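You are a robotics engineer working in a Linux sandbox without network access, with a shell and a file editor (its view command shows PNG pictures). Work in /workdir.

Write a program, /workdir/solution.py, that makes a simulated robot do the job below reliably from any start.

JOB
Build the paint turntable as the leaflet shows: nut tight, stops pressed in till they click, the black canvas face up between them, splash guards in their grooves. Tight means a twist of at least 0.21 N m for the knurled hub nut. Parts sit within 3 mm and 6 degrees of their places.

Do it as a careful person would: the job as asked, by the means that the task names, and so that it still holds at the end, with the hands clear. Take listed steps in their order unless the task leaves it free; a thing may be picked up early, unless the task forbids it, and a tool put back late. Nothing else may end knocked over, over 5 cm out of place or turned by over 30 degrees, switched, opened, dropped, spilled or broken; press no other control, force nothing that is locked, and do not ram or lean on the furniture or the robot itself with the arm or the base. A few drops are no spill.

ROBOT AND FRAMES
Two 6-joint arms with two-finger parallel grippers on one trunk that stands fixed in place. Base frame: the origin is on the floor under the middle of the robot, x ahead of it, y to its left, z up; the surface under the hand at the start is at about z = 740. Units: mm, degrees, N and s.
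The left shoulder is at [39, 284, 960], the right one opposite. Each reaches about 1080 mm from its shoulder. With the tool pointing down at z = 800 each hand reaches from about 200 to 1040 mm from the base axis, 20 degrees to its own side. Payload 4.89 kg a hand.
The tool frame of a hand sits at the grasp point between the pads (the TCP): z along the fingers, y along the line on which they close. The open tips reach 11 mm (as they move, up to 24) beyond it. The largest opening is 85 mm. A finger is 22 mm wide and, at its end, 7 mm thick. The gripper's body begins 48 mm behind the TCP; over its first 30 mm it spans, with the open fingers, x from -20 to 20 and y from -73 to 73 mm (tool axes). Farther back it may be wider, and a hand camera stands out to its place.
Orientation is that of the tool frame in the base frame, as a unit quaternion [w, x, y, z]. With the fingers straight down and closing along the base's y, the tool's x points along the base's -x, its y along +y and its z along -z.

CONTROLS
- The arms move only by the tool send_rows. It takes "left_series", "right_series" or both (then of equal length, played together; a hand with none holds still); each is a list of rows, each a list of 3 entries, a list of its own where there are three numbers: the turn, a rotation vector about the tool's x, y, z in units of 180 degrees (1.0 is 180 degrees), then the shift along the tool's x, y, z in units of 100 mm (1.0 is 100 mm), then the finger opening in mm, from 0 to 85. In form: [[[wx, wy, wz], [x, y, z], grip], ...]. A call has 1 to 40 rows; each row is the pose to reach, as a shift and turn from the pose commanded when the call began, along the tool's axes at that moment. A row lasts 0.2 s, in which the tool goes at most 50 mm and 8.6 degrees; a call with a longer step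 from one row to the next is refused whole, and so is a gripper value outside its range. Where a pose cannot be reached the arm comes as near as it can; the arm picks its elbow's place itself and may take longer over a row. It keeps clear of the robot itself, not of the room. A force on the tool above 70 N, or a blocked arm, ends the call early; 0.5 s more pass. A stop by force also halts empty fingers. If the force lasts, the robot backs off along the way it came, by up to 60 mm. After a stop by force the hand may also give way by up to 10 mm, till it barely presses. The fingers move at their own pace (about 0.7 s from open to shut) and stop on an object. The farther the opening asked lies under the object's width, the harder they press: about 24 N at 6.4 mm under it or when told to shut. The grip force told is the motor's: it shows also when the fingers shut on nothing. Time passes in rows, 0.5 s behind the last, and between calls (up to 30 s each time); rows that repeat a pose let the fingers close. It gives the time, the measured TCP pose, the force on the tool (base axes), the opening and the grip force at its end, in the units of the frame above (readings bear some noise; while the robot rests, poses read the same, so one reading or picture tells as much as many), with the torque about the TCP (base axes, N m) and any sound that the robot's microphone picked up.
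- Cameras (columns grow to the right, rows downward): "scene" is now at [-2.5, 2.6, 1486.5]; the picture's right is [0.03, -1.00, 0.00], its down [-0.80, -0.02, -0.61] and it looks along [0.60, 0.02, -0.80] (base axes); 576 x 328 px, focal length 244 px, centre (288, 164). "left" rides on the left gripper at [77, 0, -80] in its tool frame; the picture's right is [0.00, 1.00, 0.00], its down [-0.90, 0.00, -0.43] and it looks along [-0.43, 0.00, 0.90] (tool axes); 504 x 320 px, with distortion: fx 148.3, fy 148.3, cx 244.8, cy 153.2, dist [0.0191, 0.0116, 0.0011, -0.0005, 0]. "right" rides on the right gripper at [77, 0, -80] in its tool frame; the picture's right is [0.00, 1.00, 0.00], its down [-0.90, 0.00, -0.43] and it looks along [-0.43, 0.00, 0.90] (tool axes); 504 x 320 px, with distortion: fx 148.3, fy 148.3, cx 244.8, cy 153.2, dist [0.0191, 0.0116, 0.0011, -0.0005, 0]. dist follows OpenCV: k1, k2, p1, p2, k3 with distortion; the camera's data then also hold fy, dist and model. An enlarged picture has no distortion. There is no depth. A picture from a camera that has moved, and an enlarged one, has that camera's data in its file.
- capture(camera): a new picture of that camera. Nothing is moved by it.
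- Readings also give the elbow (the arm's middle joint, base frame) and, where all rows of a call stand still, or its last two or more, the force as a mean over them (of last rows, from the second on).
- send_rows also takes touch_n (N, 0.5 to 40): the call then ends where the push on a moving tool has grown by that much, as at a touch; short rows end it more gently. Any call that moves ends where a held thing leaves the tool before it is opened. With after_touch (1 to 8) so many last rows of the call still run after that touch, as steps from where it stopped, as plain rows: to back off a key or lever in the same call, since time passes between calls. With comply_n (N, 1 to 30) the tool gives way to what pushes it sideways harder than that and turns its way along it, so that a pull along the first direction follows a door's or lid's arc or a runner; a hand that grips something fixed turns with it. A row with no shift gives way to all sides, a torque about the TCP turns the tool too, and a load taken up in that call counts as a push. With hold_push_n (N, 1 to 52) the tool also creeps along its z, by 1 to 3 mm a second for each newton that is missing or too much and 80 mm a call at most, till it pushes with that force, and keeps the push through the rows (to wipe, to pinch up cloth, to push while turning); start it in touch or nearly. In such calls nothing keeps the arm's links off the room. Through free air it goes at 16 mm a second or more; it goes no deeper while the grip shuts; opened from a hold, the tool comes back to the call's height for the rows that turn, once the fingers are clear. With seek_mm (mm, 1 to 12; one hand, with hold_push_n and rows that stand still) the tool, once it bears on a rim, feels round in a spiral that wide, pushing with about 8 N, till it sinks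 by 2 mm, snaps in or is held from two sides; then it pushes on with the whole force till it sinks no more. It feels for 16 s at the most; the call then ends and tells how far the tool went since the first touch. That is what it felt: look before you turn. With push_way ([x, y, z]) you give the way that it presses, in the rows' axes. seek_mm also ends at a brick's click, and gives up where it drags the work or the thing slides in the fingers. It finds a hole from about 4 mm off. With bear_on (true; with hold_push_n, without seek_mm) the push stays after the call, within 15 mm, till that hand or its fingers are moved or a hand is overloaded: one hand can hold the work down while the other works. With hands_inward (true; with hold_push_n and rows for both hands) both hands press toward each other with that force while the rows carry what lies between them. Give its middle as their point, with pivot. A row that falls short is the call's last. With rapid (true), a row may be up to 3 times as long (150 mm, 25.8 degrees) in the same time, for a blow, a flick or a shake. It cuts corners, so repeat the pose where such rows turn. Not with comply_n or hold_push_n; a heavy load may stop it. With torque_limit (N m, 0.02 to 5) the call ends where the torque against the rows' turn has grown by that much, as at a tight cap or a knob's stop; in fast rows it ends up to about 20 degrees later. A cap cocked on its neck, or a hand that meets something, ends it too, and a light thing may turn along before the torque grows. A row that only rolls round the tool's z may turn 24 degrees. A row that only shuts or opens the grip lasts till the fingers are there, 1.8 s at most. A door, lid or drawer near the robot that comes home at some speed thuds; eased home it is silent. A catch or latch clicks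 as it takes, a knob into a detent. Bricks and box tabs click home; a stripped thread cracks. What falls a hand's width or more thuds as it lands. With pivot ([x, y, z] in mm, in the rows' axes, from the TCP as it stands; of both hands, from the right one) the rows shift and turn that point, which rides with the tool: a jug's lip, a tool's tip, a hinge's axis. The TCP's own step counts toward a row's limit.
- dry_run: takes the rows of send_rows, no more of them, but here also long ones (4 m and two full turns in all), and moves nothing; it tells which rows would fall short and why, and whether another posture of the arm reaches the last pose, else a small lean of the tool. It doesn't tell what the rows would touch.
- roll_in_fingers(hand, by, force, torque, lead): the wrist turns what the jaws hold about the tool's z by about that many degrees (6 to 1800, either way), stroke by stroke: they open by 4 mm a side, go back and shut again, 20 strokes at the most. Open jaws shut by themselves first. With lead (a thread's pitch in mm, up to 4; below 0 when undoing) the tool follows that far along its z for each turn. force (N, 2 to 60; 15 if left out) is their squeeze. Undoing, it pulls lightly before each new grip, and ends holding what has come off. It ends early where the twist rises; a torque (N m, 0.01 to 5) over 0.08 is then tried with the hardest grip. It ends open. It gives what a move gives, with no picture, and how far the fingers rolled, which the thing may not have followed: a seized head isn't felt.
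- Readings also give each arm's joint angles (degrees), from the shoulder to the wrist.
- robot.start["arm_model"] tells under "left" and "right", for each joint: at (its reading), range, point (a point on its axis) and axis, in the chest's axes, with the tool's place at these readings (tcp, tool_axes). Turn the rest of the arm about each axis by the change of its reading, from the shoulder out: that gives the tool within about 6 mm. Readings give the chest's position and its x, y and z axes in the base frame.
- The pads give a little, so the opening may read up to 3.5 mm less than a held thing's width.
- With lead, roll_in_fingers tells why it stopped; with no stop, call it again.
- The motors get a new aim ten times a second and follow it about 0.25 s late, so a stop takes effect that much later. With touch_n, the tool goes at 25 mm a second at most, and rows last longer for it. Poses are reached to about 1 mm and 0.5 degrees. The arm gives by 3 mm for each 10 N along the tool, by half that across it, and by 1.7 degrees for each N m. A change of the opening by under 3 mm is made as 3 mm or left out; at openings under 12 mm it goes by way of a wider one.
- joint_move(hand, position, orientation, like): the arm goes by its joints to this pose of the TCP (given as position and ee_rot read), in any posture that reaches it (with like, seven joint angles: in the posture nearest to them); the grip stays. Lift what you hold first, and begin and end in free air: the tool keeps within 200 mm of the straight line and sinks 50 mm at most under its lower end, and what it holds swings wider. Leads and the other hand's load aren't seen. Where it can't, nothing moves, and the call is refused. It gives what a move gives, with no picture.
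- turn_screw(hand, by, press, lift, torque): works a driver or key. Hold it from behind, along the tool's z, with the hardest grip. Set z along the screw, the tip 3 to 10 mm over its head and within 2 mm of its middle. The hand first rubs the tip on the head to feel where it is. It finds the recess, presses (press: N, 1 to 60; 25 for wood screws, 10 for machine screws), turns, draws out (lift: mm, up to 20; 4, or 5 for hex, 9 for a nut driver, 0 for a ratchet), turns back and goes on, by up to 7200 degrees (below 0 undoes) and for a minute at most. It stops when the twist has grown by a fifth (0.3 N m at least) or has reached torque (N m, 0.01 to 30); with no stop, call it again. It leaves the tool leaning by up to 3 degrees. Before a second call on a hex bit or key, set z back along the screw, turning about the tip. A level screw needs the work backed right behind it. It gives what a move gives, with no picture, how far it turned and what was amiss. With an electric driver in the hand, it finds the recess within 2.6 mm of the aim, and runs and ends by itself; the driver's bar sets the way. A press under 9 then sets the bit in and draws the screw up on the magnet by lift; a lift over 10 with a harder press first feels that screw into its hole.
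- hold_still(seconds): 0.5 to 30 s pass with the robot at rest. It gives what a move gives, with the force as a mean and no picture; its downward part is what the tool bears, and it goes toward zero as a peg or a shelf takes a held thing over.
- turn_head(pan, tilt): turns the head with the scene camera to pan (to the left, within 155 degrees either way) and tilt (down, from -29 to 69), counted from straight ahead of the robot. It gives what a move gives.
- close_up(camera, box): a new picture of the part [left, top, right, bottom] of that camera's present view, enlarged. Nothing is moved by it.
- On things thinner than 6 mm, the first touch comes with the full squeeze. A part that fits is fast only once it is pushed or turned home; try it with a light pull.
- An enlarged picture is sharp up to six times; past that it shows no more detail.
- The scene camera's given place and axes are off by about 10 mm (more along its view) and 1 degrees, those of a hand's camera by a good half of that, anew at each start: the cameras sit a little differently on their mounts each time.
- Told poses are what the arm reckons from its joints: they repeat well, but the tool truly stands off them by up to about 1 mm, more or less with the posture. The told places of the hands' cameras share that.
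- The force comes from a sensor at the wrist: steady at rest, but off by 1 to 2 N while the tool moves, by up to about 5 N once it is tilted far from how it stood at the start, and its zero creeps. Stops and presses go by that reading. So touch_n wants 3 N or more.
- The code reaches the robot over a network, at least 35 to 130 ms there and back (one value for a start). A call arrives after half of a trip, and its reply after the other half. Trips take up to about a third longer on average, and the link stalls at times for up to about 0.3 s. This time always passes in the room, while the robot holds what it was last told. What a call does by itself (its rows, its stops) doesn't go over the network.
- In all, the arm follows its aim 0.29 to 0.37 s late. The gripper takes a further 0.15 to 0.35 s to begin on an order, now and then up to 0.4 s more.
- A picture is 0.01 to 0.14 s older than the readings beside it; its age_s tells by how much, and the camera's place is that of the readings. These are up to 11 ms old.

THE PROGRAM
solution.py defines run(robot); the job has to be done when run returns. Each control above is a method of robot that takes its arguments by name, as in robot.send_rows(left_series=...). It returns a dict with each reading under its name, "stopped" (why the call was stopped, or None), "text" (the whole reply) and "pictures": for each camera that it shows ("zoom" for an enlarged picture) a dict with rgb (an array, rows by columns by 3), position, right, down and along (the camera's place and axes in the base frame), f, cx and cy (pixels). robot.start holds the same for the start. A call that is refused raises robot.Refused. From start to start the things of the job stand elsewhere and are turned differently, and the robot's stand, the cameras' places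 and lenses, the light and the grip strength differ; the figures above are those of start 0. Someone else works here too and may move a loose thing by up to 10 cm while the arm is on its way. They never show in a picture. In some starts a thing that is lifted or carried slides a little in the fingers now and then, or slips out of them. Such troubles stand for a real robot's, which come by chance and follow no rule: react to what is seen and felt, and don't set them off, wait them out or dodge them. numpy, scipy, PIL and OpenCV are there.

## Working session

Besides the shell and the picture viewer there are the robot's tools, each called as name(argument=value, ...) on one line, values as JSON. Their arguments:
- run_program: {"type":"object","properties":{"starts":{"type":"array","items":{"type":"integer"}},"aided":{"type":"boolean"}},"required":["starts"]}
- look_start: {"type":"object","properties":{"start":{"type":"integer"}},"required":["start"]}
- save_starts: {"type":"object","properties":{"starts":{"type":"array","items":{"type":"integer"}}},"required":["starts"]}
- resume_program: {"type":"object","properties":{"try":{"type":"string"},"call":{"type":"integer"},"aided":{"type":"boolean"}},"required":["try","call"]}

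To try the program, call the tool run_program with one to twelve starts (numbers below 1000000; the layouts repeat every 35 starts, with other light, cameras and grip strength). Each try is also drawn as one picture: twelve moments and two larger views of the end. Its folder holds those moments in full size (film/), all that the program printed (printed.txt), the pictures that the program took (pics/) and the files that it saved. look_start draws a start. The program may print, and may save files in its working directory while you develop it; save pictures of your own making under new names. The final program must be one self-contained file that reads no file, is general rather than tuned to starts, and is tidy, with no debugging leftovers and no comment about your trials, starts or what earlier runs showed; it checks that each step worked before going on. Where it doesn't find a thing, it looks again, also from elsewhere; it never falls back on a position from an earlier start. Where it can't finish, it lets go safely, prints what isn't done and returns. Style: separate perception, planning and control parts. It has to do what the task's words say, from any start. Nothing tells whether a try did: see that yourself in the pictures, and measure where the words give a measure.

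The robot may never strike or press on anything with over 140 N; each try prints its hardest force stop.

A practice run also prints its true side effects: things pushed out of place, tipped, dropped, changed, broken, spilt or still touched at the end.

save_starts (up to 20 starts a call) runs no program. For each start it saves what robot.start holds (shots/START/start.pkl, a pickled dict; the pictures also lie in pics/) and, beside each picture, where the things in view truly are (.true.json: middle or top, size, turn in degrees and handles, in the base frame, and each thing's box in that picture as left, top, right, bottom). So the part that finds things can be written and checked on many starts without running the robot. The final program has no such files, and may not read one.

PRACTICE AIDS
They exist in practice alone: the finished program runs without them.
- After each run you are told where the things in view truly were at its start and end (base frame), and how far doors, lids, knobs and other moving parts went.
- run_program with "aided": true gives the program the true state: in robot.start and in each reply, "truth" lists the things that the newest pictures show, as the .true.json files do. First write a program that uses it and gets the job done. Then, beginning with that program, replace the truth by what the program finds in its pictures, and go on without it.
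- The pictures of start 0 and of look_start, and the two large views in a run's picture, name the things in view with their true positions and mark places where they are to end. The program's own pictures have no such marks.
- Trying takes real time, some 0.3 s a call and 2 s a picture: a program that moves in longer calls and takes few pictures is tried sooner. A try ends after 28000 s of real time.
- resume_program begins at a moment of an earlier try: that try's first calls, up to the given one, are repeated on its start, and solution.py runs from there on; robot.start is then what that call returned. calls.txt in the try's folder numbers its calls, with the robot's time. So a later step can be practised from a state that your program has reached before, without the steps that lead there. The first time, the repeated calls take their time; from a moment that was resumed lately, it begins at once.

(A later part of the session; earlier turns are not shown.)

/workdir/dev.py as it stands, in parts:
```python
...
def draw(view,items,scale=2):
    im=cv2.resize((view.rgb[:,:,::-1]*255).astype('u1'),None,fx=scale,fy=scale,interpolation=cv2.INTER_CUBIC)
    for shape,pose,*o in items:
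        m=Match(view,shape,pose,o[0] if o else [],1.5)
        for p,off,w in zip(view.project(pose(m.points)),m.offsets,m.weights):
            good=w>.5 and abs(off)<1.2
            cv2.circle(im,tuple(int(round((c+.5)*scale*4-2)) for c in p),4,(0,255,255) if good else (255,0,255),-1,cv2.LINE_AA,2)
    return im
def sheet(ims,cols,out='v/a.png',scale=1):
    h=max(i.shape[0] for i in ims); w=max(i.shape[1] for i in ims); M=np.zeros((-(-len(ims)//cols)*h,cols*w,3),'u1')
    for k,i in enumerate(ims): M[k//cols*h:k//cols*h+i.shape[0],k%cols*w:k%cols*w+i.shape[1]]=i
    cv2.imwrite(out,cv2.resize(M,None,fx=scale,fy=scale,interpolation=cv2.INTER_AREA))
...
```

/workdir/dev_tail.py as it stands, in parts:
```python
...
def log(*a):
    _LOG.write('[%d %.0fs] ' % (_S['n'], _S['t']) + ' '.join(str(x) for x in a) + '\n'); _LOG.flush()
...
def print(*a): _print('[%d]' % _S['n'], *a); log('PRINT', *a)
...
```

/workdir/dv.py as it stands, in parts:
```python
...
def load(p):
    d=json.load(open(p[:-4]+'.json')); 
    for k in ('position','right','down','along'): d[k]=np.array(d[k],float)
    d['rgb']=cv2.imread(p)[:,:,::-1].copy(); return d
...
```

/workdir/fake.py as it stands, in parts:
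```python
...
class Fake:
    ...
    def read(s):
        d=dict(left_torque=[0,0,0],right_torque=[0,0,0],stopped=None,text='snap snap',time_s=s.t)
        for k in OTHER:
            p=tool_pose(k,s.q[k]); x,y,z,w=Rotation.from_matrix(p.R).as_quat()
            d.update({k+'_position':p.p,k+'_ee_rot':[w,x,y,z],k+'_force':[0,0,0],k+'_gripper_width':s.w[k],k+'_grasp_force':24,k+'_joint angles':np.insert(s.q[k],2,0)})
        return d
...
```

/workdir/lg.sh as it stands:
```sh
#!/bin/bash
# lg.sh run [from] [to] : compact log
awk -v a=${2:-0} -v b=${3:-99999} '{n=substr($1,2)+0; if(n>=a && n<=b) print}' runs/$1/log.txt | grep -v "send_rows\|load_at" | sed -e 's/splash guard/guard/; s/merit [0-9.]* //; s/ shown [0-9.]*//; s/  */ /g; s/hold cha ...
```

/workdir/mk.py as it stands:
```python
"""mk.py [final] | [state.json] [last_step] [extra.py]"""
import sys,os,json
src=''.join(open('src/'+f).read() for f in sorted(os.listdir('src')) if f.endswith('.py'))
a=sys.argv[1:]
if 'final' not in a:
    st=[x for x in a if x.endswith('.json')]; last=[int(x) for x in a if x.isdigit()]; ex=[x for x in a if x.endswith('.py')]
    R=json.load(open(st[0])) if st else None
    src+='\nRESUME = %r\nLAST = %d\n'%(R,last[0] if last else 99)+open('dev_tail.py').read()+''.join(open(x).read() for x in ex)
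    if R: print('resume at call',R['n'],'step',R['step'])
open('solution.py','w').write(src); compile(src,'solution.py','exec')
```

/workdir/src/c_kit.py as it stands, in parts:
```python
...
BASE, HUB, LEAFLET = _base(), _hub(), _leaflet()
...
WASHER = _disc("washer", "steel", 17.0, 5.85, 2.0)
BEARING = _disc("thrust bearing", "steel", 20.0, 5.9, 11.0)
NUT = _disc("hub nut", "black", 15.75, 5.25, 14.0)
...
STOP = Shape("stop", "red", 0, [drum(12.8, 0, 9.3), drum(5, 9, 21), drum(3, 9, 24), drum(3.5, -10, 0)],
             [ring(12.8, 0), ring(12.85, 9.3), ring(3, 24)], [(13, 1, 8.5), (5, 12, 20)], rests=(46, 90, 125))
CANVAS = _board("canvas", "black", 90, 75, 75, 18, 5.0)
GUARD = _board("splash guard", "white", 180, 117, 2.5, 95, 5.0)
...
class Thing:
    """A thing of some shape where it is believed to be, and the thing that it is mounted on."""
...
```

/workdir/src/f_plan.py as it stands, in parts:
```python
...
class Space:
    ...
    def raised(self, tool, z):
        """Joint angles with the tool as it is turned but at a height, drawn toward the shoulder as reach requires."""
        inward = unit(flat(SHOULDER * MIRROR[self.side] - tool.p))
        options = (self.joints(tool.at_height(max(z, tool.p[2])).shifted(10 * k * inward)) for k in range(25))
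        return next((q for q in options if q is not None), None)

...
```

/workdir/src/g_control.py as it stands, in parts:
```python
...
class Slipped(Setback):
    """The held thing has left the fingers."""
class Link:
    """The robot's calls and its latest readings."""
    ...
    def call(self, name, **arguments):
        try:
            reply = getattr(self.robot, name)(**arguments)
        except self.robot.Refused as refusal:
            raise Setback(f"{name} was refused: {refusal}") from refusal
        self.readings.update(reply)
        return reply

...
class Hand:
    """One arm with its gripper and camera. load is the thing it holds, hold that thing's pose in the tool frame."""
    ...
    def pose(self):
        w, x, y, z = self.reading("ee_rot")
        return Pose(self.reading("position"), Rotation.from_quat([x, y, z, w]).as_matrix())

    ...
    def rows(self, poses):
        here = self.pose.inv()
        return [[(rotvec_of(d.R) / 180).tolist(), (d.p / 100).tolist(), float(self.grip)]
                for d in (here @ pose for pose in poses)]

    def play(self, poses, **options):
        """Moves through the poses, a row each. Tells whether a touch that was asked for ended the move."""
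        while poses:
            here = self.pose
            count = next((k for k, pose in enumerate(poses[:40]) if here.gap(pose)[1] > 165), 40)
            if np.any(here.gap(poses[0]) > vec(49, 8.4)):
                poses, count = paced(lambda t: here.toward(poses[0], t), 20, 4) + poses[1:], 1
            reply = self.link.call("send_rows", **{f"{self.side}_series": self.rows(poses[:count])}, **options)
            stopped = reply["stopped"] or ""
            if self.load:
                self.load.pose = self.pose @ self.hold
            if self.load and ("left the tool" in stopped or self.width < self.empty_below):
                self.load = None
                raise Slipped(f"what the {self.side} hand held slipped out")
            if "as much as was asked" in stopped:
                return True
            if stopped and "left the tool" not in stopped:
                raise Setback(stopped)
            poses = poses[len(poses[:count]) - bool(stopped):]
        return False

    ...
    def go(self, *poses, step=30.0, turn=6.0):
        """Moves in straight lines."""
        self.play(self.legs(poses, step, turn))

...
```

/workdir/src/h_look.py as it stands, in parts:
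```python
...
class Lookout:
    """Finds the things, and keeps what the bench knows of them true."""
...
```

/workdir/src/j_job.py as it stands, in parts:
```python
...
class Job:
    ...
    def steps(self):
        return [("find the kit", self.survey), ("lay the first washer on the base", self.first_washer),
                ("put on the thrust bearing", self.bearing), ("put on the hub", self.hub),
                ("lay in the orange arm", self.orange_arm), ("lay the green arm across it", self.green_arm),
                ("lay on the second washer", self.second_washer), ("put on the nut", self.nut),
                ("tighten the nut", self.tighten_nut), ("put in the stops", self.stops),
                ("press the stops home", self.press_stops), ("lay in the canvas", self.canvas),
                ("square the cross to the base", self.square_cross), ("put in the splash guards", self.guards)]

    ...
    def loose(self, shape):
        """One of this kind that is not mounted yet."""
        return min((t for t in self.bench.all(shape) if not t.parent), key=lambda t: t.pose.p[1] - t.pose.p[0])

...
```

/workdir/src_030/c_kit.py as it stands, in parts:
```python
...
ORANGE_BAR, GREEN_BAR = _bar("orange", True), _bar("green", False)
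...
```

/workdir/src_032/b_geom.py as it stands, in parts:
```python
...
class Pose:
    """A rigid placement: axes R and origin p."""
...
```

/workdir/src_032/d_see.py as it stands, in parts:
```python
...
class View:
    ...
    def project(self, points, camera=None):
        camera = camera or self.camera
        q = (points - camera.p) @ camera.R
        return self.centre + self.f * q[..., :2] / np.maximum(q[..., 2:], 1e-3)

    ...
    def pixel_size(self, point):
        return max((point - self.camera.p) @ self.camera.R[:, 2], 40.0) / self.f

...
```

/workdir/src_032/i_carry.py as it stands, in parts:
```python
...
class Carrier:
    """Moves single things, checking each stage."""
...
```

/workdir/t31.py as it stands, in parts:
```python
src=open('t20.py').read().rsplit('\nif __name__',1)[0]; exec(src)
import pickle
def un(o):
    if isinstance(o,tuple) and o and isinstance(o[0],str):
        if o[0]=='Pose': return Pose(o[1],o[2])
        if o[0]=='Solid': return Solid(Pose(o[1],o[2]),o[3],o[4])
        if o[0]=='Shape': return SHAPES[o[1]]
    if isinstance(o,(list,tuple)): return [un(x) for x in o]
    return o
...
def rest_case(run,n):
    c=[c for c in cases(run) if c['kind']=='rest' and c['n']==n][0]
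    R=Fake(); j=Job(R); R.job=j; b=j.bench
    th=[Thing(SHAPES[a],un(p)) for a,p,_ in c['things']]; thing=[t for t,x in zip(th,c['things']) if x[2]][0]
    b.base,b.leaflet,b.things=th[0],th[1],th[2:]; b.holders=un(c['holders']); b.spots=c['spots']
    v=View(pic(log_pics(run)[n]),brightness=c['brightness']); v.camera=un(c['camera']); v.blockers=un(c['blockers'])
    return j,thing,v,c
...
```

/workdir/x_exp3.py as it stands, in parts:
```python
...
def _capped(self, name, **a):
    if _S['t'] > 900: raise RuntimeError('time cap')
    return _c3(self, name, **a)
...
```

```bash
cd /workdir; cat > x_drop2.py <<'E'

_D = dict(todo=None, count=collections.Counter(), stage=None, job=None)
_PLANS = {(705, -60): {(WASHER, 1): 'look', (ORANGE_BAR, 1): 'aim', (NUT, 1): 'aim', (STOP, 2): 'aim', (CANVAS, 1): 'lift', (GUARD, 4): 'aim'},
          (655, -60): {(BEARING, 1): 'look', (GREEN_BAR, 1): 'look', (WASHER, 2): 'aim', (STOP, 4): 'look', (CANVAS, 1): 'aim', (GUARD, 4): 'look'},
          (655, -110): {(HUB, 1): 'aim', (WASHER, 2): 'look', (STOP, 3): 'aim', (STOP, 4): 'lift', (CANVAS, 1): 'lift', (GUARD, 4): 'lift'},
          None: {(WASHER, 1): 'aim', (ORANGE_BAR, 1): 'look', (NUT, 1): 'look', (STOP, 1): 'lift', (STOP, 3): 'look', (CANVAS, 1): 'aim', (GUARD, 4): 'aim'}}
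def _drop(hand, why):
    wide = min(85., hand.width + 12); hand.grip = wide
    hand.link.call('send_rows', **{hand.side + '_series': hand.rows([hand.pose] * 3)})
    log('DROP', hand.load.shape.name, why, hand.load.pose.p); hand.load = None; _D['stage'] = None
    raise Slipped('dropped')
_sz = Hand.seize
def _seize3(self, thing, grasp):
    r = _sz(self, thing, grasp); _D['stage'] = None
    if r and not getattr(thing, 'tested', 0):
        thing.tested = 1; _D['count'][thing.shape] += 1; _D['stage'] = _D['todo'].get((thing.shape, _D['count'][thing.shape]))
        if _D['stage'] == 'lift': self.go(self.pose.raised(32), step=10); _drop(self, 'lift')
    return r
Hand.seize = _seize3
_up = Lookout.update
def _update3(self, hand, thing, *a, **k):
    if hand.load and _D['stage'] == 'look': _drop(hand, 'look')
    return _up(self, hand, thing, *a, **k)
Lookout.update = _update3
_lw = Carrier.lower
def _lower3(self, hand, place, seat):
    if _D['stage'] == 'aim': _drop(hand, 'aim')
    return _lw(self, hand, place, seat)
Carrier.lower = _lower3
_pf = Job.perform
def _perform3(job, name, step):
    try:
        _pf(job, name, step)
        if name == 'find the kit':
            p = job.bench.base.pose.p; _D['todo'] = next((v for k, v in _PLANS.items() if k and np.abs(p[:2] - k).max() < 10), _PLANS[None])
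    except (Missing, Setback) as e:
        print('FAILED', name, repr(e))
        if job.left.load or job.right.load or name in ('find the kit', 'put on the hub') or 'arm' in name: raise
        if 'washer' in name: job.loose(WASHER).parent = Thing(WASHER, Pose())
Job.perform = _perform3
_c3 = Link.call
def _capped(self, name, **a):
    if _S['t'] > 1750: raise RuntimeError('time cap')
    return _c3(self, name, **a)
Link.call = _capped
E
python3 truth_list.py | cut -c1-24 | tr '\n' ';'; python3 mk.py x_drop2.py
```

```text
0 base 713,12@-93|canv 1;1 base 701,-146@-92|canv;2 base 655,-60@180|canv ;3 base 655,-110@-180|can;5 base 705,-110@-180|can;6 base 655,90@180|canv 9;7 base 655,-60@180|canv ;8 base 655,-10@-180|canv;9 base 705,-110@-180|can;10 base 705,-110@180|can;11 base 655,-10@180|canv;12 base 655,90@-180|canv;13 base 655,-110@-180|ca;14 base 655,90@180|canv ;15 base 673,144@91|canv ;16 base 655,40@180|canv ;17 base 655,-10@180|canv;18 base 655,-10@180|canv;19 base 705,-10@180|canv;
```

```bash
cd /workdir; sed -i 's/(705, -60):/(705, -110):/' x_drop2.py; python3 mk.py x_drop2.py; cp -r src src_033
```

```text
(no output)
```

run_program(starts=[7,8,9,13], aided=true)

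```text
start 7: the program ran to its end; ended at 1755 s after 705 calls; force stops 0; side effects: wj spin guard1 is still touched; picture: runs/033_start7/film.png
truly, at the start (base frame, mm): turntable base middle [655.0, -60.0, 783.0], turned 180.0 degrees; wide washer middle [841.0, 71.0, 759.0], turned 180.0 degrees; wide washer middle [841.0, -1.0, 759.0], turned 180.0 degrees; thrust bearing middle [434.0, 156.0, 745.0], turned 138.0 degrees; turntable hub middle [427.0, -26.0, 768.0], turned -80.0 degrees; orange cross arm middle [916.0, -123.0, 747.0], turned 5.0 degrees; green cross arm middle [1027.0, -241.0, 747.0], turned -170.0 degrees; black primed canvas middle [975.0, 20.0, 789.0], turned 180.0 degrees; splash guard middle [360.0, -103.0, 793.0], turned 180.0 degrees; splash guard middle [360.0, -138.0, 793.0], turned 180.0 degrees; splash guard middle [360.0, -173.0, 793.0], turned 180.0 degrees; splash guard middle [360.0, -208.0, 793.0], turned 180.0 degrees; knurled hub nut middle [341.0, 17.0, 747.0], turned 173.0 degrees; canvas stop middle [446.0, 85.0, 761.0], turned 180.0 degrees; canvas stop middle [392.0, 85.0, 761.0], turned 180.0 degrees; canvas stop middle [338.0, 85.0, 761.0], turned 180.0 degrees
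truly, at the end (base frame, mm): turntable base middle [655.0, -60.0, 783.0], turned 180.0 degrees; wide washer middle [655.0, -60.0, 809.0], turned 156.0 degrees; wide washer middle [655.0, -60.0, 758.0], turned 171.0 degrees; thrust bearing middle [655.0, -60.0, 765.0], turned -141.0 degrees; turntable hub middle [655.0, -60.0, 799.0], turned -40.0 degrees; orange cross arm middle [655.0, -60.0, 801.0], turned -40.0 degrees; green cross arm middle [655.0, -59.0, 801.0], turned -129.0 degrees; black primed canvas middle [559.0, -33.0, 800.0], turned 171.0 degrees; splash guard middle [360.0, -103.0, 793.0], turned 180.0 degrees; splash guard middle [361.0, -137.0, 832.0], turned 180.0 degrees; splash guard middle [656.0, 62.0, 804.0], turned 180.0 degrees; splash guard middle [778.0, -60.0, 804.0], turned 90.0 degrees; knurled hub nut middle [655.0, -59.0, 817.0], turned -168.0 degrees; canvas stop middle [717.0, -112.0, 817.0], turned 140.0 degrees; canvas stop middle [593.0, -7.0, 815.0], turned -156.0 degrees; canvas stop middle [604.0, -123.0, 815.0], turned 51.0 degrees
[66] thrust bearing: dropped
[132] green cross arm: dropped
[179] washer: dropped
[273] stop: dropped
[332] canvas: dropped
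[341] Again: square the cross to the base, as the fingers did not get round the cross arm.
[343] Again: square the cross to the base, as the fingers did not get round the cross arm.
[345] Again: square the cross to the base, as the fingers did not get round the cross arm.
[347] FAILED square the cross to the base Setback('the fingers did not get round the cross arm')
[557] Again: put in the splash guards, as the splash guard does not go onto its seat.
[705]  self.bench.solids([guard])
                   ~~~~~~~~~^^^^^^^^^^^^^^^^^^
  File "solution.py", line 2491, in _look2
    def _look2(self, *a): v = _hl(self, *a); _views[:] = [v]; return v
                              ~~~^^^^^^^^^^
  File "solution.py", line 1589, in look
    view = hand.look(points, margin)
  File "solution.py", line 1486, in look
    picture = self.link.enlarge(self.side, self.lens, self.pose @ HAND_CAMERA @ self.mount, points, margin)
  File "solution.py", line 1311, in enlarge
    return self.call("close_up", camera=camera, box=[*map(float, middle - half), *map(float, middle + half)])[
           ~~~~~~~~~^^^^^^^^^^^^^^^^^^^^^^^^^^^^^^^^^^^^^^^^^^^^^^^^^^^^^^^^^^^^^^^^^^^^^^^^^^^^^^^^^^^^^^^^^
  File "solution.py", line 2584, in _capped
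    if _S['t'] > 1750: raise RuntimeError('time cap')
                       ^^^^^^^^^^^^^^^^^^^^^^^^^^^^^^
RuntimeError: time cap

start 8: the program ran to its end; ended at 1761 s after 544 calls; force stops 0; side effects: none; picture: runs/033_start8/film.png
truly, at the start (base frame, mm): turntable base middle [655.0, -10.0, 783.0], turned -180.0 degrees; wide washer middle [841.0, 121.0, 759.0], turned 180.0 degrees; wide washer middle [841.0, 49.0, 759.0], turned 180.0 degrees; thrust bearing middle [338.0, -231.0, 745.0], turned -34.0 degrees; turntable hub middle [399.0, 63.0, 768.0], turned 95.0 degrees; orange cross arm middle [946.0, -49.0, 747.0], turned -18.0 degrees; green cross arm middle [1045.0, -185.0, 747.0], turned -167.0 degrees; black primed canvas middle [975.0, 70.0, 789.0], turned -180.0 degrees; splash guard middle [360.0, -53.0, 793.0], turned -180.0 degrees; splash guard middle [360.0, -87.0, 793.0], turned -180.0 degrees; splash guard middle [360.0, -123.0, 793.0], turned -180.0 degrees; splash guard middle [360.0, -157.0, 793.0], turned -180.0 degrees; knurled hub nut middle [265.0, 45.0, 747.0], turned -178.0 degrees; canvas stop middle [446.0, 135.0, 761.0], turned -180.0 degrees; canvas stop middle [392.0, 135.0, 761.0], turned -180.0 degrees; canvas stop middle [338.0, 135.0, 761.0], turned -180.0 degrees
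truly, at the end (base frame, mm): turntable base middle [655.0, -10.0, 783.0], turned -180.0 degrees; wide washer middle [654.0, -10.0, 807.0], turned 18.0 degrees; wide washer middle [655.0, -10.0, 758.0], turned 165.0 degrees; thrust bearing middle [506.0, -173.0, 745.0], turned 166.0 degrees; turntable hub middle [654.0, -10.0, 797.0], turned -179.0 degrees; orange cross arm middle [654.0, -10.0, 799.0], turned 2.0 degrees; green cross arm middle [654.0, -9.0, 799.0], turned 93.0 degrees; black primed canvas middle [975.0, 70.0, 789.0], turned -180.0 degrees; splash guard middle [360.0, -53.0, 793.0], turned -180.0 degrees; splash guard middle [360.0, -87.0, 793.0], turned -180.0 degrees; splash guard middle [360.0, -123.0, 793.0], turned -180.0 degrees; splash guard middle [360.0, -158.0, 793.0], turned -180.0 degrees; knurled hub nut middle [654.0, -10.0, 815.0], turned -145.0 degrees; canvas stop middle [735.0, -7.0, 815.0], turned -163.0 degrees; canvas stop middle [573.0, -13.0, 814.0], turned 138.0 degrees; canvas stop middle [698.0, -141.0, 769.0], turned 68.0 degrees
[51] washer: dropped
[59] thrust bearing: what the left hand held slipped out
[203] FAILED put on the thrust bearing Missing('the thrust bearing is gone or lies so that it cannot be taken')
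[228] orange cross arm: dropped
[348] hub nut: dropped
[378] stop: dropped
[487] stop: dropped
[513] Again: put in the stops, as the left hand does not get to [248.  44. 781.].
[539] Again: put in the stops, as the left hand does not get to [248.  44. 781.].
[544] solution.py", line 2453, in g
    r = f(self, *a, **k)
  File "solution.py", line 2015, in reach_for
    self.rig.travel(hand, thing.pose @ plan.grasp.tool.shifted(plan.grasp.back))
    ~~~~~~~~~~~~~~~^^^^^^^^^^^^^^^^^^^^^^^^^^^^^^^^^^^^^^^^^^^^^^^^^^^^^^^^^^^^^
  File "solution.py", line 1514, in travel
    hand.sweep(stations, *((28, 4) if hand.load and hand.load.shape is CANVAS else (44, 7.8)))
    ~~~~~~~~~~^^^^^^^^^^^^^^^^^^^^^^^^^^^^^^^^^^^^^^^^^^^^^^^^^^^^^^^^^^^^^^^^^^^^^^^^^^^^^^^^
  File "solution.py", line 1395, in sweep
    self.play(poses)
    ~~~~~~~~~^^^^^^^
  File "solution.py", line 1368, in play
    reply = self.link.call("send_rows", **{f"{self.side}_series": self.rows(poses[:count])}, **options)
  File "solution.py", line 2584, in _capped
    if _S['t'] > 1750: raise RuntimeError('time cap')
                       ^^^^^^^^^^^^^^^^^^^^^^^^^^^^^^
RuntimeError: time cap

start 9: the program ran to its end; ended at 1285 s after 477 calls; force stops 0; side effects: wj spin canvas is still touched; picture: runs/033_start9/film.png
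truly, at the start (base frame, mm): turntable base middle [705.0, -110.0, 783.0], turned -180.0 degrees; wide washer middle [891.0, 21.0, 759.0], turned 180.0 degrees; wide washer middle [891.0, -51.0, 759.0], turned 180.0 degrees; thrust bearing middle [439.0, -354.0, 745.0], turned -101.0 degrees; turntable hub middle [444.0, -65.0, 768.0], turned -120.0 degrees; orange cross arm middle [1003.0, -178.0, 747.0], turned 156.0 degrees; green cross arm middle [977.0, -343.0, 747.0], turned 109.0 degrees; black primed canvas middle [1025.0, -30.0, 789.0], turned -180.0 degrees; splash guard middle [410.0, -153.0, 793.0], turned -180.0 degrees; splash guard middle [410.0, -187.0, 793.0], turned -180.0 degrees; splash guard middle [410.0, -223.0, 793.0], turned -180.0 degrees; splash guard middle [410.0, -257.0, 793.0], turned -180.0 degrees; knurled hub nut middle [360.0, -78.0, 747.0], turned -138.0 degrees; canvas stop middle [496.0, 35.0, 761.0], turned -180.0 degrees; canvas stop middle [442.0, 35.0, 761.0], turned -180.0 degrees; canvas stop middle [388.0, 35.0, 761.0], turned -180.0 degrees
truly, at the end (base frame, mm): turntable base middle [705.0, -110.0, 783.0], turned 180.0 degrees; wide washer middle [705.0, -109.0, 807.0], turned 167.0 degrees; wide washer middle [705.0, -110.0, 758.0], turned -165.0 degrees; thrust bearing middle [437.0, -355.0, 745.0], turned -107.0 degrees; turntable hub middle [705.0, -109.0, 797.0], turned 148.0 degrees; orange cross arm middle [705.0, -109.0, 799.0], turned 150.0 degrees; green cross arm middle [706.0, -109.0, 799.0], turned 60.0 degrees; black primed canvas middle [1031.0, -31.0, 805.0], turned -175.0 degrees; splash guard middle [410.0, -153.0, 793.0], turned -180.0 degrees; splash guard middle [410.0, -187.0, 793.0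], turned -180.0 degrees; splash guard middle [410.0, -223.0, 793.0], turned -180.0 degrees; splash guard middle [410.0, -257.0, 793.0], turned -180.0 degrees; knurled hub nut middle [705.0, -109.0, 815.0], turned -123.0 degrees; canvas stop middle [760.0, -146.0, 820.0], turned 137.0 degrees; canvas stop middle [635.0, -68.0, 813.0], turned 146.0 degrees; canvas stop middle [665.0, -180.0, 813.0], turned 60.0 degrees
[63] washer: dropped
[83] washer: the fingers did not get round it
[100] washer: the fingers did not get round it
[132] thrust bearing: what the left hand held slipped out
solution.py:479: RuntimeWarning: Mean of empty slice.
  edges, self.shown = edges[seen], seen.mean()
  ret = ret.dtype.type(ret / rcount)
[152] Again: put on the thrust bearing, as no free path to a viewpoint for the left hand.
[164] Again: put on the thrust bearing, as no free path to a viewpoint for the left hand.
[174] Again: put on the thrust bearing, as no free path to a viewpoint for the left hand.
[185] FAILED put on the thrust bearing NoWay('no free path to a viewpoint for the left hand')
[192] hub: what the left hand held slipped out
[223] orange cross arm: dropped
[269] hub nut: dropped
[371] stop: dropped
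[434] Heard 1 of 2 clicks on the orange cross arm, pressing with 38.0 N.
[477] canvas: dropped
[477] FAILED lay in the canvas Missing('the canvas is gone or lies so that it cannot be taken')
[477] Again: put in the splash guards, as no free path to a viewpoint for the left hand.
[477] Again: put in the splash guards, as no free path to a viewpoint for the left hand.
[477] Again: put in the splash guards, as no free path to a viewpoint for the left hand.
[477] FAILED put in the splash guards NoWay('no free path to a viewpoint for the left hand')
[477] The left hand stays where it is: no free path for the left arm to [ 340.  580. 1100.].

start 13: the program ran to its end; ended at 816 s after 293 calls; force stops 0; side effects: wj spin canvas is still touched; picture: runs/033_start13/film.png
truly, at the start (base frame, mm): turntable base middle [655.0, -110.0, 783.0], turned -180.0 degrees; wide washer middle [841.0, 21.0, 759.0], turned 180.0 degrees; wide washer middle [841.0, -51.0, 759.0], turned 180.0 degrees; thrust bearing middle [598.0, 80.0, 745.0], turned -47.0 degrees; turntable hub middle [421.0, -62.0, 768.0], turned -172.0 degrees; orange cross arm middle [965.0, -163.0, 747.0], turned -168.0 degrees; green cross arm middle [1014.0, -272.0, 747.0], turned -5.0 degrees; black primed canvas middle [975.0, -30.0, 789.0], turned -180.0 degrees; splash guard middle [360.0, -153.0, 793.0], turned -180.0 degrees; splash guard middle [360.0, -187.0, 793.0], turned -180.0 degrees; splash guard middle [360.0, -223.0, 793.0], turned -180.0 degrees; splash guard middle [360.0, -257.0, 793.0], turned -180.0 degrees; knurled hub nut middle [254.0, -37.0, 747.0], turned -125.0 degrees; canvas stop middle [446.0, 35.0, 761.0], turned -180.0 degrees; canvas stop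 middle [392.0, 35.0, 761.0], turned -180.0 degrees; canvas stop middle [338.0, 35.0, 761.0], turned -180.0 degrees
truly, at the end (base frame, mm): turntable base middle [655.0, -110.0, 783.0], turned 180.0 degrees; wide washer middle [655.0, -109.0, 809.0], turned 176.0 degrees; thrust bearing middle [655.0, -110.0, 764.0], turned -2.0 degrees; turntable hub middle [655.0, -110.0, 798.0], turned 164.0 degrees; orange cross arm middle [655.0, -110.0, 801.0], turned 165.0 degrees; green cross arm middle [655.0, -110.0, 801.0], turned 76.0 degrees; black primed canvas middle [981.0, -32.0, 805.0], turned -174.0 degrees; splash guard middle [360.0, -153.0, 793.0], turned -180.0 degrees; splash guard middle [360.0, -187.0, 793.0], turned -180.0 degrees; splash guard middle [360.0, -223.0, 793.0], turned -180.0 degrees; splash guard middle [360.0, -257.0, 793.0], turned -180.0 degrees; knurled hub nut middle [655.0, -110.0, 817.0], turned -78.0 degrees; canvas stop middle [733.0, -131.0, 815.0], turned 164.0 degrees; canvas stop middle [577.0, -88.0, 815.0], turned 164.0 degrees; canvas stop middle [674.0, -31.0, 815.0], turned 76.0 degrees; canvas stop middle [636.0, -189.0, 815.0], turned 68.0 degrees
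[86] hub: dropped
[130] washer: dropped
[209] stop: dropped
[217] stop: dropped
[292] canvas: dropped
[292] FAILED lay in the canvas Missing('the canvas is gone or lies so that it cannot be taken')
[293] Again: put in the splash guards, as no free path to a viewpoint for the left hand.
[293] Again: put in the splash guards, as no free path to a viewpoint for the left hand.
[293] Again: put in the splash guards, as no free path to a viewpoint for the left hand.
[293] FAILED put in the splash guards NoWay('no free path to a viewpoint for the left hand')
[293] The left hand stays where it is: no free path for the left arm to [ 340.  580. 1100.].
```

```bash
cd /workdir; ./lg.sh 033_start8 48 205 215 | cut -c1-215 | head -70
```

```text
[48 138s] sight l base sup 1.00 col 1.00 n 33 (1 fits) moved [-0.63 -0.99] 0.0 | err [ 0.1 -0.5 0.5] yaw 0.1 tt 0
[50 140s] load l washer sup 0.95 col 0.51 n 103 (2 fits) hc [-0.55 0.01 -0. ] [ 0.32 0.54 -0. ] | err [ 0.3 -1.1 -0.1] yaw 0.0 tt 2
[51 141s] DROP washer aim [655.25 -10.07 792.9 ]
[51 141s] PRINT washer: dropped
[52 141s] sight l washer sup 0.90 col 0.91 n 75 (1 fits) moved [ 0.46 -0.55] -0.0 | err [ 0.6 -1.1 0. ] yaw 0.0 tt 0
[52 141s] === STEP 2 put on the thrust bearing cpu 35 pics 21
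[53 150s] plan thrust bearing left cost 1.7 wide 53 
[54 150s] sight l thrust bearing sup 0.91 col 1.00 n 142 (1 fits) moved [0.1 0.19] -0.0 | err [-0.1 -0.5 0.5] yaw 0.0 tt 0
[57 156s] seize l thrust bearing True width 40.0 force 25.8 tool [ 338. -231.4 765.7] [ 0. -0. -1.]
[59 163s] PRINT thrust bearing: what the left hand held slipped out
[61 165s] resting thrust bearing reach 280 cpu 10 [] | truth [([506.0, -173.0, 745.0], 166.0, 180)]
[63 180s] resting thrust bearing reach 280 cpu 11 [([568.0, -156.0, 770.0], 97), ([568.0, -155.0, 771.0], 84), ([510.0, -168.0, 762.0], 0)] | truth [([506.0, -173.0, 745.0], 166.0, 180)]
[65 196s] resting thrust bearing reach 35 cpu 3 [] | truth [([506.0, -173.0, 745.0], 166.0, 180)]
[67 206s] resting thrust bearing reach 35 cpu 5 [] | truth [([506.0, -173.0, 745.0], 166.0, 180)]
[69 218s] resting thrust bearing reach 35 cpu 4 [([473.0, -135.0, 827.0], 85)] | truth [([506.0, -173.0, 745.0], 166.0, 180)]
[71 226s] resting thrust bearing reach 35 cpu 5 [([506.0, -155.0, 802.0], 55)] | truth [([506.0, -173.0, 745.0], 166.0, 180)]
[73 237s] resting thrust bearing reach 35 cpu 3 [] | truth [([506.0, -173.0, 745.0], 166.0, 180)]
[76 252s] resting thrust bearing reach 280 cpu 9 [([340.0, 180.0, 758.0], 45), ([408.0, 180.0, 758.0], 44), ([506.0, -173.0, 762.0], 0)] | truth [([506.0, -173.0, 745.0], 166.0, 180)]
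[78 265s] resting thrust bearing reach 35 cpu 5 [] | truth [([506.0, -173.0, 745.0], 166.0, 180)]
[80 275s] resting thrust bearing reach 35 cpu 4 [] | truth [([506.0, -173.0, 745.0], 166.0, 180)]
[82 285s] resting thrust bearing reach 35 cpu 4 [] | truth [([506.0, -173.0, 745.0], 166.0, 180)]
[84 295s] resting thrust bearing reach 35 cpu 4 [] | truth [([506.0, -173.0, 745.0], 166.0, 180)]
[86 304s] resting thrust bearing reach 280 cpu 10 [([241.0, 89.0, 760.0], 100)] | truth [([506.0, -173.0, 745.0], 166.0, 180)]
[88 317s] resting thrust bearing reach 35 cpu 3 [] | truth [([506.0, -173.0, 745.0], 166.0, 180)]
[90 326s] resting thrust bearing reach 35 cpu 4 [([241.0, 89.0, 760.0], 100), ([241.0, 96.0, 760.0], 100)] | truth [([506.0, -173.0, 745.0], 166.0, 180)]
[93 340s] resting thrust bearing reach 35 cpu 6 [([249.0, 72.0, 760.0], 92), ([248.0, 69.0, 772.0], 88)] | truth [([506.0, -173.0, 745.0], 166.0, 180)]
[95 352s] resting thrust bearing reach 280 cpu 12 [([1231.0, -225.0, 754.0], 29), ([967.0, -282.0, 825.0], 5)] | truth [([506.0, -173.0, 745.0], 166.0, 180)]
[97 367s] resting thrust bearing reach 35 cpu 4 [([928.0, -270.0, 825.0], 98), ([928.0, -269.0, 825.0], 82), ([924.0, -257.0, 837.0], 40)] | truth [([506.0, -173.0, 745.0], 166.0, 180)]
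[99 376s] resting thrust bearing reach 280 cpu 10 [([502.0, -162.0, 762.0], 0), ([586.0, -156.0, 772.0], 93), ([504.0, -172.0, 761.0], 76)] | truth [([506.0, -173.0, 745.0], 166.0, 180)]
[101 389s] resting thrust bearing reach 35 cpu 5 [([500.0, -205.0, 782.0], 94), ([504.0, -151.0, 831.0], 62), ([503.0, -151.0, 831.0], 62)] | truth [([506.0, -173.0, 745.0], 166.0, 180)]
[103 400s] resting thrust bearing reach 35 cpu 4 [] | truth [([506.0, -173.0, 745.0], 166.0, 180)]
[106 416s] resting thrust bearing reach 35 cpu 3 [([505.0, -174.0, 743.0], 0)] | truth [([506.0, -173.0, 745.0], 166.0, 180)]
[109 428s] resting thrust bearing reach 35 cpu 3 [] | truth [([506.0, -173.0, 745.0], 166.0, 180)]
[111 436s] resting thrust bearing reach 35 cpu 3 [] | truth [([506.0, -173.0, 745.0], 166.0, 180)]
[113 445s] resting thrust bearing reach 280 cpu 8 [([488.0, 28.0, 759.0], 49), ([457.0, -23.0, 830.0], 58), ([497.0, 28.0, 759.0], 49)] | truth [([506.0, -173.0, 745.0], 166.0, 180)]
[115 456s] resting thrust bearing reach 35 cpu 4 [] | truth [([506.0, -173.0, 745.0], 166.0, 180)]
[117 466s] resting thrust bearing reach 35 cpu 2 [] | truth [([506.0, -173.0, 745.0], 166.0, 180)]
[119 473s] resting thrust bearing reach 35 cpu 4 [] | truth [([506.0, -173.0, 745.0], 166.0, 180)]
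[121 483s] resting thrust bearing reach 35 cpu 4 [] | truth [([506.0, -173.0, 745.0], 166.0, 180)]
[123 492s] resting thrust bearing reach 280 cpu 13 [] | truth [([506.0, -173.0, 745.0], 166.0, 180)]
[125 508s] resting thrust bearing reach 280 cpu 8 [] | truth [([506.0, -173.0, 745.0], 166.0, 180)]
[127 519s] resting thrust bearing reach 280 cpu 7 [([1245.0, 22.0, 753.0], 25), ([1244.0, 22.0, 753.0], 25), ([1234.0, 25.0, 757.0], 41)] | truth [([506.0, -173.0, 745.0], 166.0, 180)]
[129 528s] resting thrust bearing reach 280 cpu 9 [([510.0, -170.0, 762.0], 0)] | truth [([506.0, -173.0, 745.0], 166.0, 180)]
[131 540s] resting thrust bearing reach 35 cpu 2 [([516.0, -196.0, 814.0], 90), ([515.0, -196.0, 815.0], 90)] | truth [([506.0, -173.0, 745.0], 166.0, 180)]
[133 547s] resting thrust bearing reach 35 cpu 3 [([499.0, -164.0, 762.0], 0)] | truth [([506.0, -173.0, 745.0], 166.0, 180)]
[135 556s] resting thrust bearing reach 35 cpu 3 [] | truth [([506.0, -173.0, 745.0], 166.0, 180)]
[137 564s] resting thrust bearing reach 280 cpu 8 [([615.0, -171.0, 758.0], 48), ([615.0, -171.0, 758.0], 48), ([518.0, 141.0, 760.0], 57)] | truth [([506.0, -173.0, 745.0], 166.0, 180)]
[139 576s] resting thrust bearing reach 35 cpu 4 [] | truth [([506.0, -173.0, 745.0], 166.0, 180)]
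[141 584s] resting thrust bearing reach 35 cpu 3 [] | truth [([506.0, -173.0, 745.0], 166.0, 180)]
[143 591s] resting thrust bearing reach 35 cpu 3 [([554.0, 152.0, 760.0], 85), ([549.0, 152.0, 760.0], 85), ([554.0, 152.0, 760.0], 95)] | truth [([506.0, -173.0, 745.0], 166.0, 180)]
[145 600s] resting thrust bearing reach 35 cpu 3 [([515.0, 125.0, 817.0], 90)] | truth [([506.0, -173.0, 745.0], 166.0, 180)]
[147 607s] resting thrust bearing reach 35 cpu 3 [] | truth [([506.0, -173.0, 745.0], 166.0, 180)]
[149 615s] resting thrust bearing reach 280 cpu 9 [([1113.0, 162.0, 760.0], 99), ([1023.0, 162.0, 760.0], 99), ([1025.0, 162.0, 760.0], 99)] | truth [([506.0, -173.0, 745.0], 166.0, 180)]
[151 627s] resting thrust bearing reach 35 cpu 2 [([1089.0, 166.0, 760.0], 88), ([1080.0, 166.0, 767.0], 92)] | truth [([506.0, -173.0, 745.0], 166.0, 180)]
[153 633s] resting thrust bearing reach 35 cpu 3 [] | truth [([506.0, -173.0, 745.0], 166.0, 180)]
[155 639s] resting thrust bearing reach 35 cpu 4 [] | truth [([506.0, -173.0, 745.0], 166.0, 180)]
[157 646s] resting thrust bearing reach 35 cpu 4 [] | truth [([506.0, -173.0, 745.0], 166.0, 180)]
[159 655s] resting thrust bearing reach 280 cpu 11 [([560.0, -108.0, 812.0], 52), ([506.0, -160.0, 762.0], 0), ([508.0, -171.0, 753.0], 13)] | truth [([506.0, -173.0, 745.0], 166.0, 180)]
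[161 668s] resting thrust bearing reach 35 cpu 1 [([563.0, -137.0, 835.0], 80)] | truth [([506.0, -173.0, 745.0], 166.0, 180)]
[163 675s] resting thrust bearing reach 35 cpu 3 [] | truth [([506.0, -173.0, 745.0], 166.0, 180)]
[165 681s] resting thrust bearing reach 35 cpu 3 [([566.0, -124.0, 811.0], 43)] | truth [([506.0, -173.0, 745.0], 166.0, 180)]
[167 689s] resting thrust bearing reach 35 cpu 4 [([471.0, -125.0, 813.0], 90), ([513.0, -195.0, 819.0], 86)] | truth [([506.0, -173.0, 745.0], 166.0, 180)]
[169 699s] resting thrust bearing reach 35 cpu 3 [] | truth [([506.0, -173.0, 745.0], 166.0, 180)]
[171 708s] resting thrust bearing reach 35 cpu 3 [] | truth [([506.0, -173.0, 745.0], 166.0, 180)]
[173 719s] resting thrust bearing reach 280 cpu 9 [([507.0, -174.0, 742.0], 0), ([540.0, -184.0, 809.0], 53), ([535.0, -422.0, 760.0], 59)] | truth [([506.0, -173.0, 745.0], 166.0, 180)]
[175 735s] resting thrust bearing reach 35 cpu 4 [([537.0, -177.0, 770.0], 56)] | truth [([506.0, -173.0, 745.0], 166.0, 180)]
[177 746s] resting thrust bearing reach 35 cpu 4 [([498.0, -144.0, 855.0], 65), ([507.0, -162.0, 817.0], 65)] | truth [([506.0, -173.0, 745.0], 166.0, 180)]
[179 754s] resting thrust bearing reach 35 cpu 4 [] | truth [([506.0, -173.0, 745.0], 166.0, 180)]
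[181 761s] resting thrust bearing reach 35 cpu 3 [] | truth [([506.0, -173.0, 745.0], 166.0, 180)]
[183 769s] resting thrust bearing reach 35 cpu 3 [] | truth [([506.0, -173.0, 745.0], 166.0, 180)]
```

```bash
cd /workdir; ./lg.sh 033_start9 58 200 200 | head -80
```

```text
[60 170s] seize r washer True width 33.9 force 31.9 tool [889. -51.3 776.7] [ 0. 0.01 -1. ]
[63 176s] DROP washer look [ 731.7 -103.97 809.8 ]
[63 176s] PRINT washer: dropped
[65 178s] resting washer reach 280 cpu 5 [([733.0, -113.0, 758.0], 0), ([733.0, -113.0, 759.0], 0)] | truth [([891.0, 21.0, 759.0], 180.0, 0), ([735.0, -112.0, 758.0], -165.0, 0)]
[67 185s] resting washer reach 35 cpu 0 [([733.0, -113.0, 758.0], 0), ([733.0, -113.0, 759.0], 0)] | truth [([891.0, 21.0, 759.0], 180.0, 0), ([735.0, -112.0, 758.0], -165.0, 0)]
[69 191s] resting washer reach 35 cpu 0 [([733.0, -113.0, 758.0], 0), ([733.0, -113.0, 759.0], 0)] | truth [([891.0, 21.0, 759.0], 180.0, 0), ([735.0, -112.0, 758.0], -165.0, 0)]
[69 191s] found again washer [ 733.16 -112.81 757. ] | err [-1.8 -0.8 0. ] yaw 0.0 tt 0
[72 216s] plan washer left cost 2.2 wide 42 pinch 
[73 216s] sight l washer sup 0.98 col 1.00 n 85 (1 fits) moved [1.61 1.35] -0.0 | err [-0.2 0.5 0. ] yaw 0.0 tt 0
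[81 228s] seize l washer False width 26.5 force 0.0 tool [ 737.7 -111.7 783.8] [ 0.25 0.06 -0.97]
[83 232s] PRINT washer: the fingers did not get round it
[85 234s] resting washer reach 280 cpu 4 [([735.0, -112.0, 758.0], 0), ([735.0, -112.0, 759.0], 0)] | truth [([891.0, 21.0, 759.0], 180.0, 0), ([735.0, -112.0, 758.0], -165.0, 0)]
[87 240s] resting washer reach 35 cpu 0 [([735.0, -112.0, 759.0], 0), ([735.0, -112.0, 758.0], 0)] | truth [([891.0, 21.0, 759.0], 180.0, 0), ([735.0, -112.0, 758.0], -165.0, 0)]
[89 246s] resting washer reach 35 cpu 0 [([736.0, -112.0, 759.0], 0), ([736.0, -112.0, 758.0], 0)] | truth [([891.0, 21.0, 759.0], 180.0, 0), ([735.0, -112.0, 758.0], -165.0, 0)]
[89 246s] found again washer [ 735.49 -112.09 757. ] | err [ 0.5 -0.1 0. ] yaw 0.0 tt 0
[90 259s] plan washer left cost 2.1 wide 42 pinch 
[91 259s] sight l washer sup 0.96 col 0.96 n 84 (1 fits) moved [ 0.12 -0.04] 0.0 | err [ 0.6 -0.1 0. ] yaw 0.0 tt 0
[98 270s] seize l washer False width 26.5 force 0.3 tool [ 738.3 -113.9 783.7] [ 0.25 -0.07 -0.97]
[100 273s] PRINT washer: the fingers did not get round it
[102 275s] resting washer reach 280 cpu 4 [([736.0, -113.0, 759.0], 0), ([736.0, -113.0, 758.0], 0)] | truth [([891.0, 21.0, 759.0], 180.0, 0), ([736.0, -113.0, 758.0], -165.0, 0)]
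[104 281s] resting washer reach 35 cpu 0 [([736.0, -113.0, 758.0], 0), ([736.0, -113.0, 759.0], 0)] | truth [([891.0, 21.0, 759.0], 180.0, 0), ([736.0, -113.0, 758.0], -165.0, 0)]
[106 287s] resting washer reach 35 cpu 0 [([736.0, -112.0, 759.0], 0), ([736.0, -113.0, 758.0], 0)] | truth [([891.0, 21.0, 759.0], 180.0, 0), ([736.0, -113.0, 758.0], -165.0, 0)]
[106 287s] found again washer [ 736.04 -112.81 757. ] | err [0. 0.2 0. ] yaw 0.0 tt 0
[107 300s] plan washer left cost 2.2 wide 42 pinch 
[108 300s] sight l washer sup 0.94 col 0.99 n 88 (1 fits) moved [0.22 0.24] 0.0 | err [0.3 0.4 0. ] yaw 0.0 tt 0
[114 310s] seize l washer True width 32.8 force 27.6 tool [ 738.9 -114.2 781.7] [ 0.22 -0.13 -0.97]
[117 313s] sight l base sup 1.00 col 1.00 n 33 (1 fits) moved [1.88 1.5 ] 0.0 | err [-0.1 0.6 0.5] yaw -0.0 tt 0
[119 315s] load l washer sup 0.89 col 0.74 n 109 (2 fits) hc [-0.43 0.13 -0. ] [ 0.23 -0.13 -0. ] | err [ 0.4 0.6 -0.3] yaw 0.0 tt 0
[123 321s] lower True off [ 0.37 -0.48 2.4 ]
[126 324s] sight l washer sup 0.96 col 0.94 n 74 (1 fits) moved [ 0.31 -0.56] 0.0 | err [0.2 0. 0. ] yaw 0.0 tt 0
[126 324s] === STEP 2 put on the thrust bearing cpu 79 pics 38
[127 353s] plan thrust bearing left cost 2.2 wide 53 
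[128 353s] sight l thrust bearing sup 0.82 col 0.69 n 142 (1 fits) moved [-0.02 1.04] 0.0 | err [-0. 0.5 0.5] yaw 0.0 tt 0
[131 360s] seize l thrust bearing True width 38.6 force 32.0 tool [ 433.8 -351.1 767.6] [ 0.22 -0.14 -0.97]
[132 362s] PRINT thrust bearing: what the left hand held slipped out
[134 366s] resting thrust bearing reach 280 cpu 2 [([438.0, -355.0, 745.0], 0)] | truth [([437.0, -355.0, 745.0], -106.0, 0)]
[136 374s] resting thrust bearing reach 35 cpu 4 [([438.0, -354.0, 745.0], 0), ([438.0, -354.0, 745.0], 0)] | truth [([437.0, -355.0, 745.0], -106.0, 0)]
[138 381s] resting thrust bearing reach 35 cpu 3 [([437.0, -354.0, 745.0], 0), ([435.0, -352.0, 749.0], 11), ([437.0, -354.0, 747.0], 5)] | truth [([437.0, -355.0, 745.0], -106.0, 0)]
[138 381s] found again thrust bearing [ 437.58 -354.52 740. ] | err [0.6 0.5 0.5] yaw 0.0 tt 0
[139 390s] plan thrust bearing left cost 2.1 wide 53 
[140 390s] sight l thrust bearing sup 0.85 col 1.00 n 143 (1 fits) moved [0.46 0.16] -0.0 | err [1. 0.6 0.5] yaw 0.0 tt 0
[143 396s] seize l thrust bearing True width 40.2 force 32.8 tool [ 431.9 -355.8 767.1] [ 0.25 0.07 -0.97]
[146 403s] load l thrust bearing sup 0.91 col 1.00 n 131 (2 fits) hc [0.15 0.72 0. ] [-0.08 0.26 0. ] | err [ 0.7 1.3 -0.3] yaw 0.0 tt 0
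[150 408s] lower True off [ 0.14 0.58 -0.01]
[152 412s] PRINT Again: put on the thrust bearing, as no free path to a viewpoint for the left hand.
[152 412s] === STEP 2 put on the thrust bearing cpu 120 pics 44
[152 412s] plan thrust bearing left cost 2.1 wide 53 
[153 412s] sight l thrust bearing sup 0.85 col 0.99 n 143 (1 fits) moved [-0. -0.17] -0.0 | err [0.6 0.3 0.5] yaw 0.0 tt 0
[155 418s] seize l thrust bearing True width 40.2 force 31.9 tool [ 431.6 -356.8 767.6] [ 0.25 0.06 -0.97]
[158 424s] load l thrust bearing sup 0.90 col 1.00 n 131 (2 fits) hc [-0.02 0.57 0. ] [-0.02 0.38 0. ] | err [0. 1. 0.3] yaw 0.0 tt 0
[162 430s] lower True off [ 0.44 -0.65 -0.13]
[164 433s] PRINT Again: put on the thrust bearing, as no free path to a viewpoint for the left hand.
[164 433s] === STEP 2 put on the thrust bearing cpu 125 pics 46
[164 433s] plan thrust bearing left cost 2.1 wide 53 
[165 433s] sight l thrust bearing sup 0.85 col 1.00 n 143 (1 fits) moved [ 0.47 -0.27] -0.0 | err [0. 0.2 0.5] yaw 0.0 tt 0
[167 440s] seize l thrust bearing True width 40.2 force 32.3 tool [ 432.2 -356.5 766.8] [ 0.25 0.07 -0.97]
[170 446s] load l thrust bearing sup 0.91 col 1.00 n 130 (2 fits) hc [-0.06 0.6 0. ] [-0.07 0.4 0. ] | err [ 0.5 1.1 -0.1] yaw 0.0 tt 0
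[172 450s] lower True off [ 0.12 -0.42 -0.12]
[174 453s] PRINT Again: put on the thrust bearing, as no free path to a viewpoint for the left hand.
[174 453s] === STEP 2 put on the thrust bearing cpu 129 pics 48
[174 453s] plan thrust bearing left cost 2.1 wide 53 
[175 453s] sight l thrust bearing sup 0.86 col 1.00 n 143 (1 fits) moved [-0.04 -0.74] -0.0 | err [0.5 0.7 0.5] yaw 0.0 tt 0
[177 460s] seize l thrust bearing True width 40.2 force 32.2 tool [ 432.1 -356.6 767.8] [ 0.25 0.07 -0.97]
[180 466s] load l thrust bearing sup 0.89 col 1.00 n 136 (2 fits) hc [-0.02 0.38 0. ] [ 0.05 0.12 -0. ] | err [ 0.2 0.1 -0.4] yaw 0.0 tt 0
[183 470s] lower True off [-0.37 -0.1 0.1 ]
[185 474s] PRINT FAILED put on the thrust bearing NoWay('no free path to a viewpoint for the left hand')
[185 474s] === STEP 3 put on the hub cpu 134 pics 50
[186 480s] plan hub left cost 0.5 wide 69 
[187 480s] sight l hub sup 0.85 col 1.00 n 308 (1 fits) moved [ 0.41 -0.03] -0.0 | err [ 0.4 -0. 0.5] yaw -0.6 tt 0
[190 488s] seize l hub True width 56.2 force 31.8 tool [444.5 -64.8 766.3] [ 0.01 -0. -1. ]
[192 493s] PRINT hub: what the left hand held slipped out
[194 496s] resting hub reach 280 cpu 14 [([659.0, -124.0, 769.0], 0), ([659.0, -124.0, 770.0], 3), ([659.0, -124.0, 770.0], 3)] | truth [([658.0, -124.0, 785.0], -96.0, 0)]
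[196 512s] resting hub reach 35 cpu 9 [([658.0, -124.0, 769.0], 0), ([658.0, -124.0, 769.0], 0), ([658.0, -124.0, 769.0], 0)] | truth [([658.0, -124.0, 785.0], -96.0, 0)]
[198 526s] resting hub reach 35 cpu 10 [([658.0, -124.0, 769.0], 0), ([658.0, -124.0, 769.0], 0), ([658.0, -124.0, 769.0], 0)] | truth [([658.0, -124.0, 785.0], -96.0, 0)]
[198 526s] found again hub [ 658.27 -123.91 757. ] | err [0.3 0.1 0.5] yaw -0.5 tt 0
[199 544s] plan hub left cost 0.5 wide 69 
[200 544s] sight l hub sup 0.85 col 0.95 n 306 (1 fits) moved [0.17 0.03] 0.1 | err [0.4 0.1 0.5] yaw -0.5 tt 0
```

```bash
cd /workdir; cat > t42.py <<'E'
src=open('t31.py').read().rsplit('\nif __name__',1)[0]; exec(src)
run=sys.argv[1]; ims=[]
for n in map(int,sys.argv[2:]):
    j,thing,v,c=rest_case(run,n)
    im=draw(v,[(thing.shape,p) for p in un(c['result'])[:1]],1)
    for t in c['truth']:
        if thing.shape.name.split()[-1] in t['name'] and 'centre' in t:
            p=v.project(np.array([t['centre']]))[0]; cv2.circle(im,tuple(int(x) for x in p),int(1.4*thing.shape.radius/v.pixel_size(np.array(t['centre']))),(0,255,0),1)
    cv2.putText(im,str(n),(5,20),0,.7,(0,0,255),2); ims.append(im)
sheet(ims,3)
E
python3 t42.py 033_start8 61 63 76 99 101 103 106 109 111 131 133 173
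```

```text
(no output)
```

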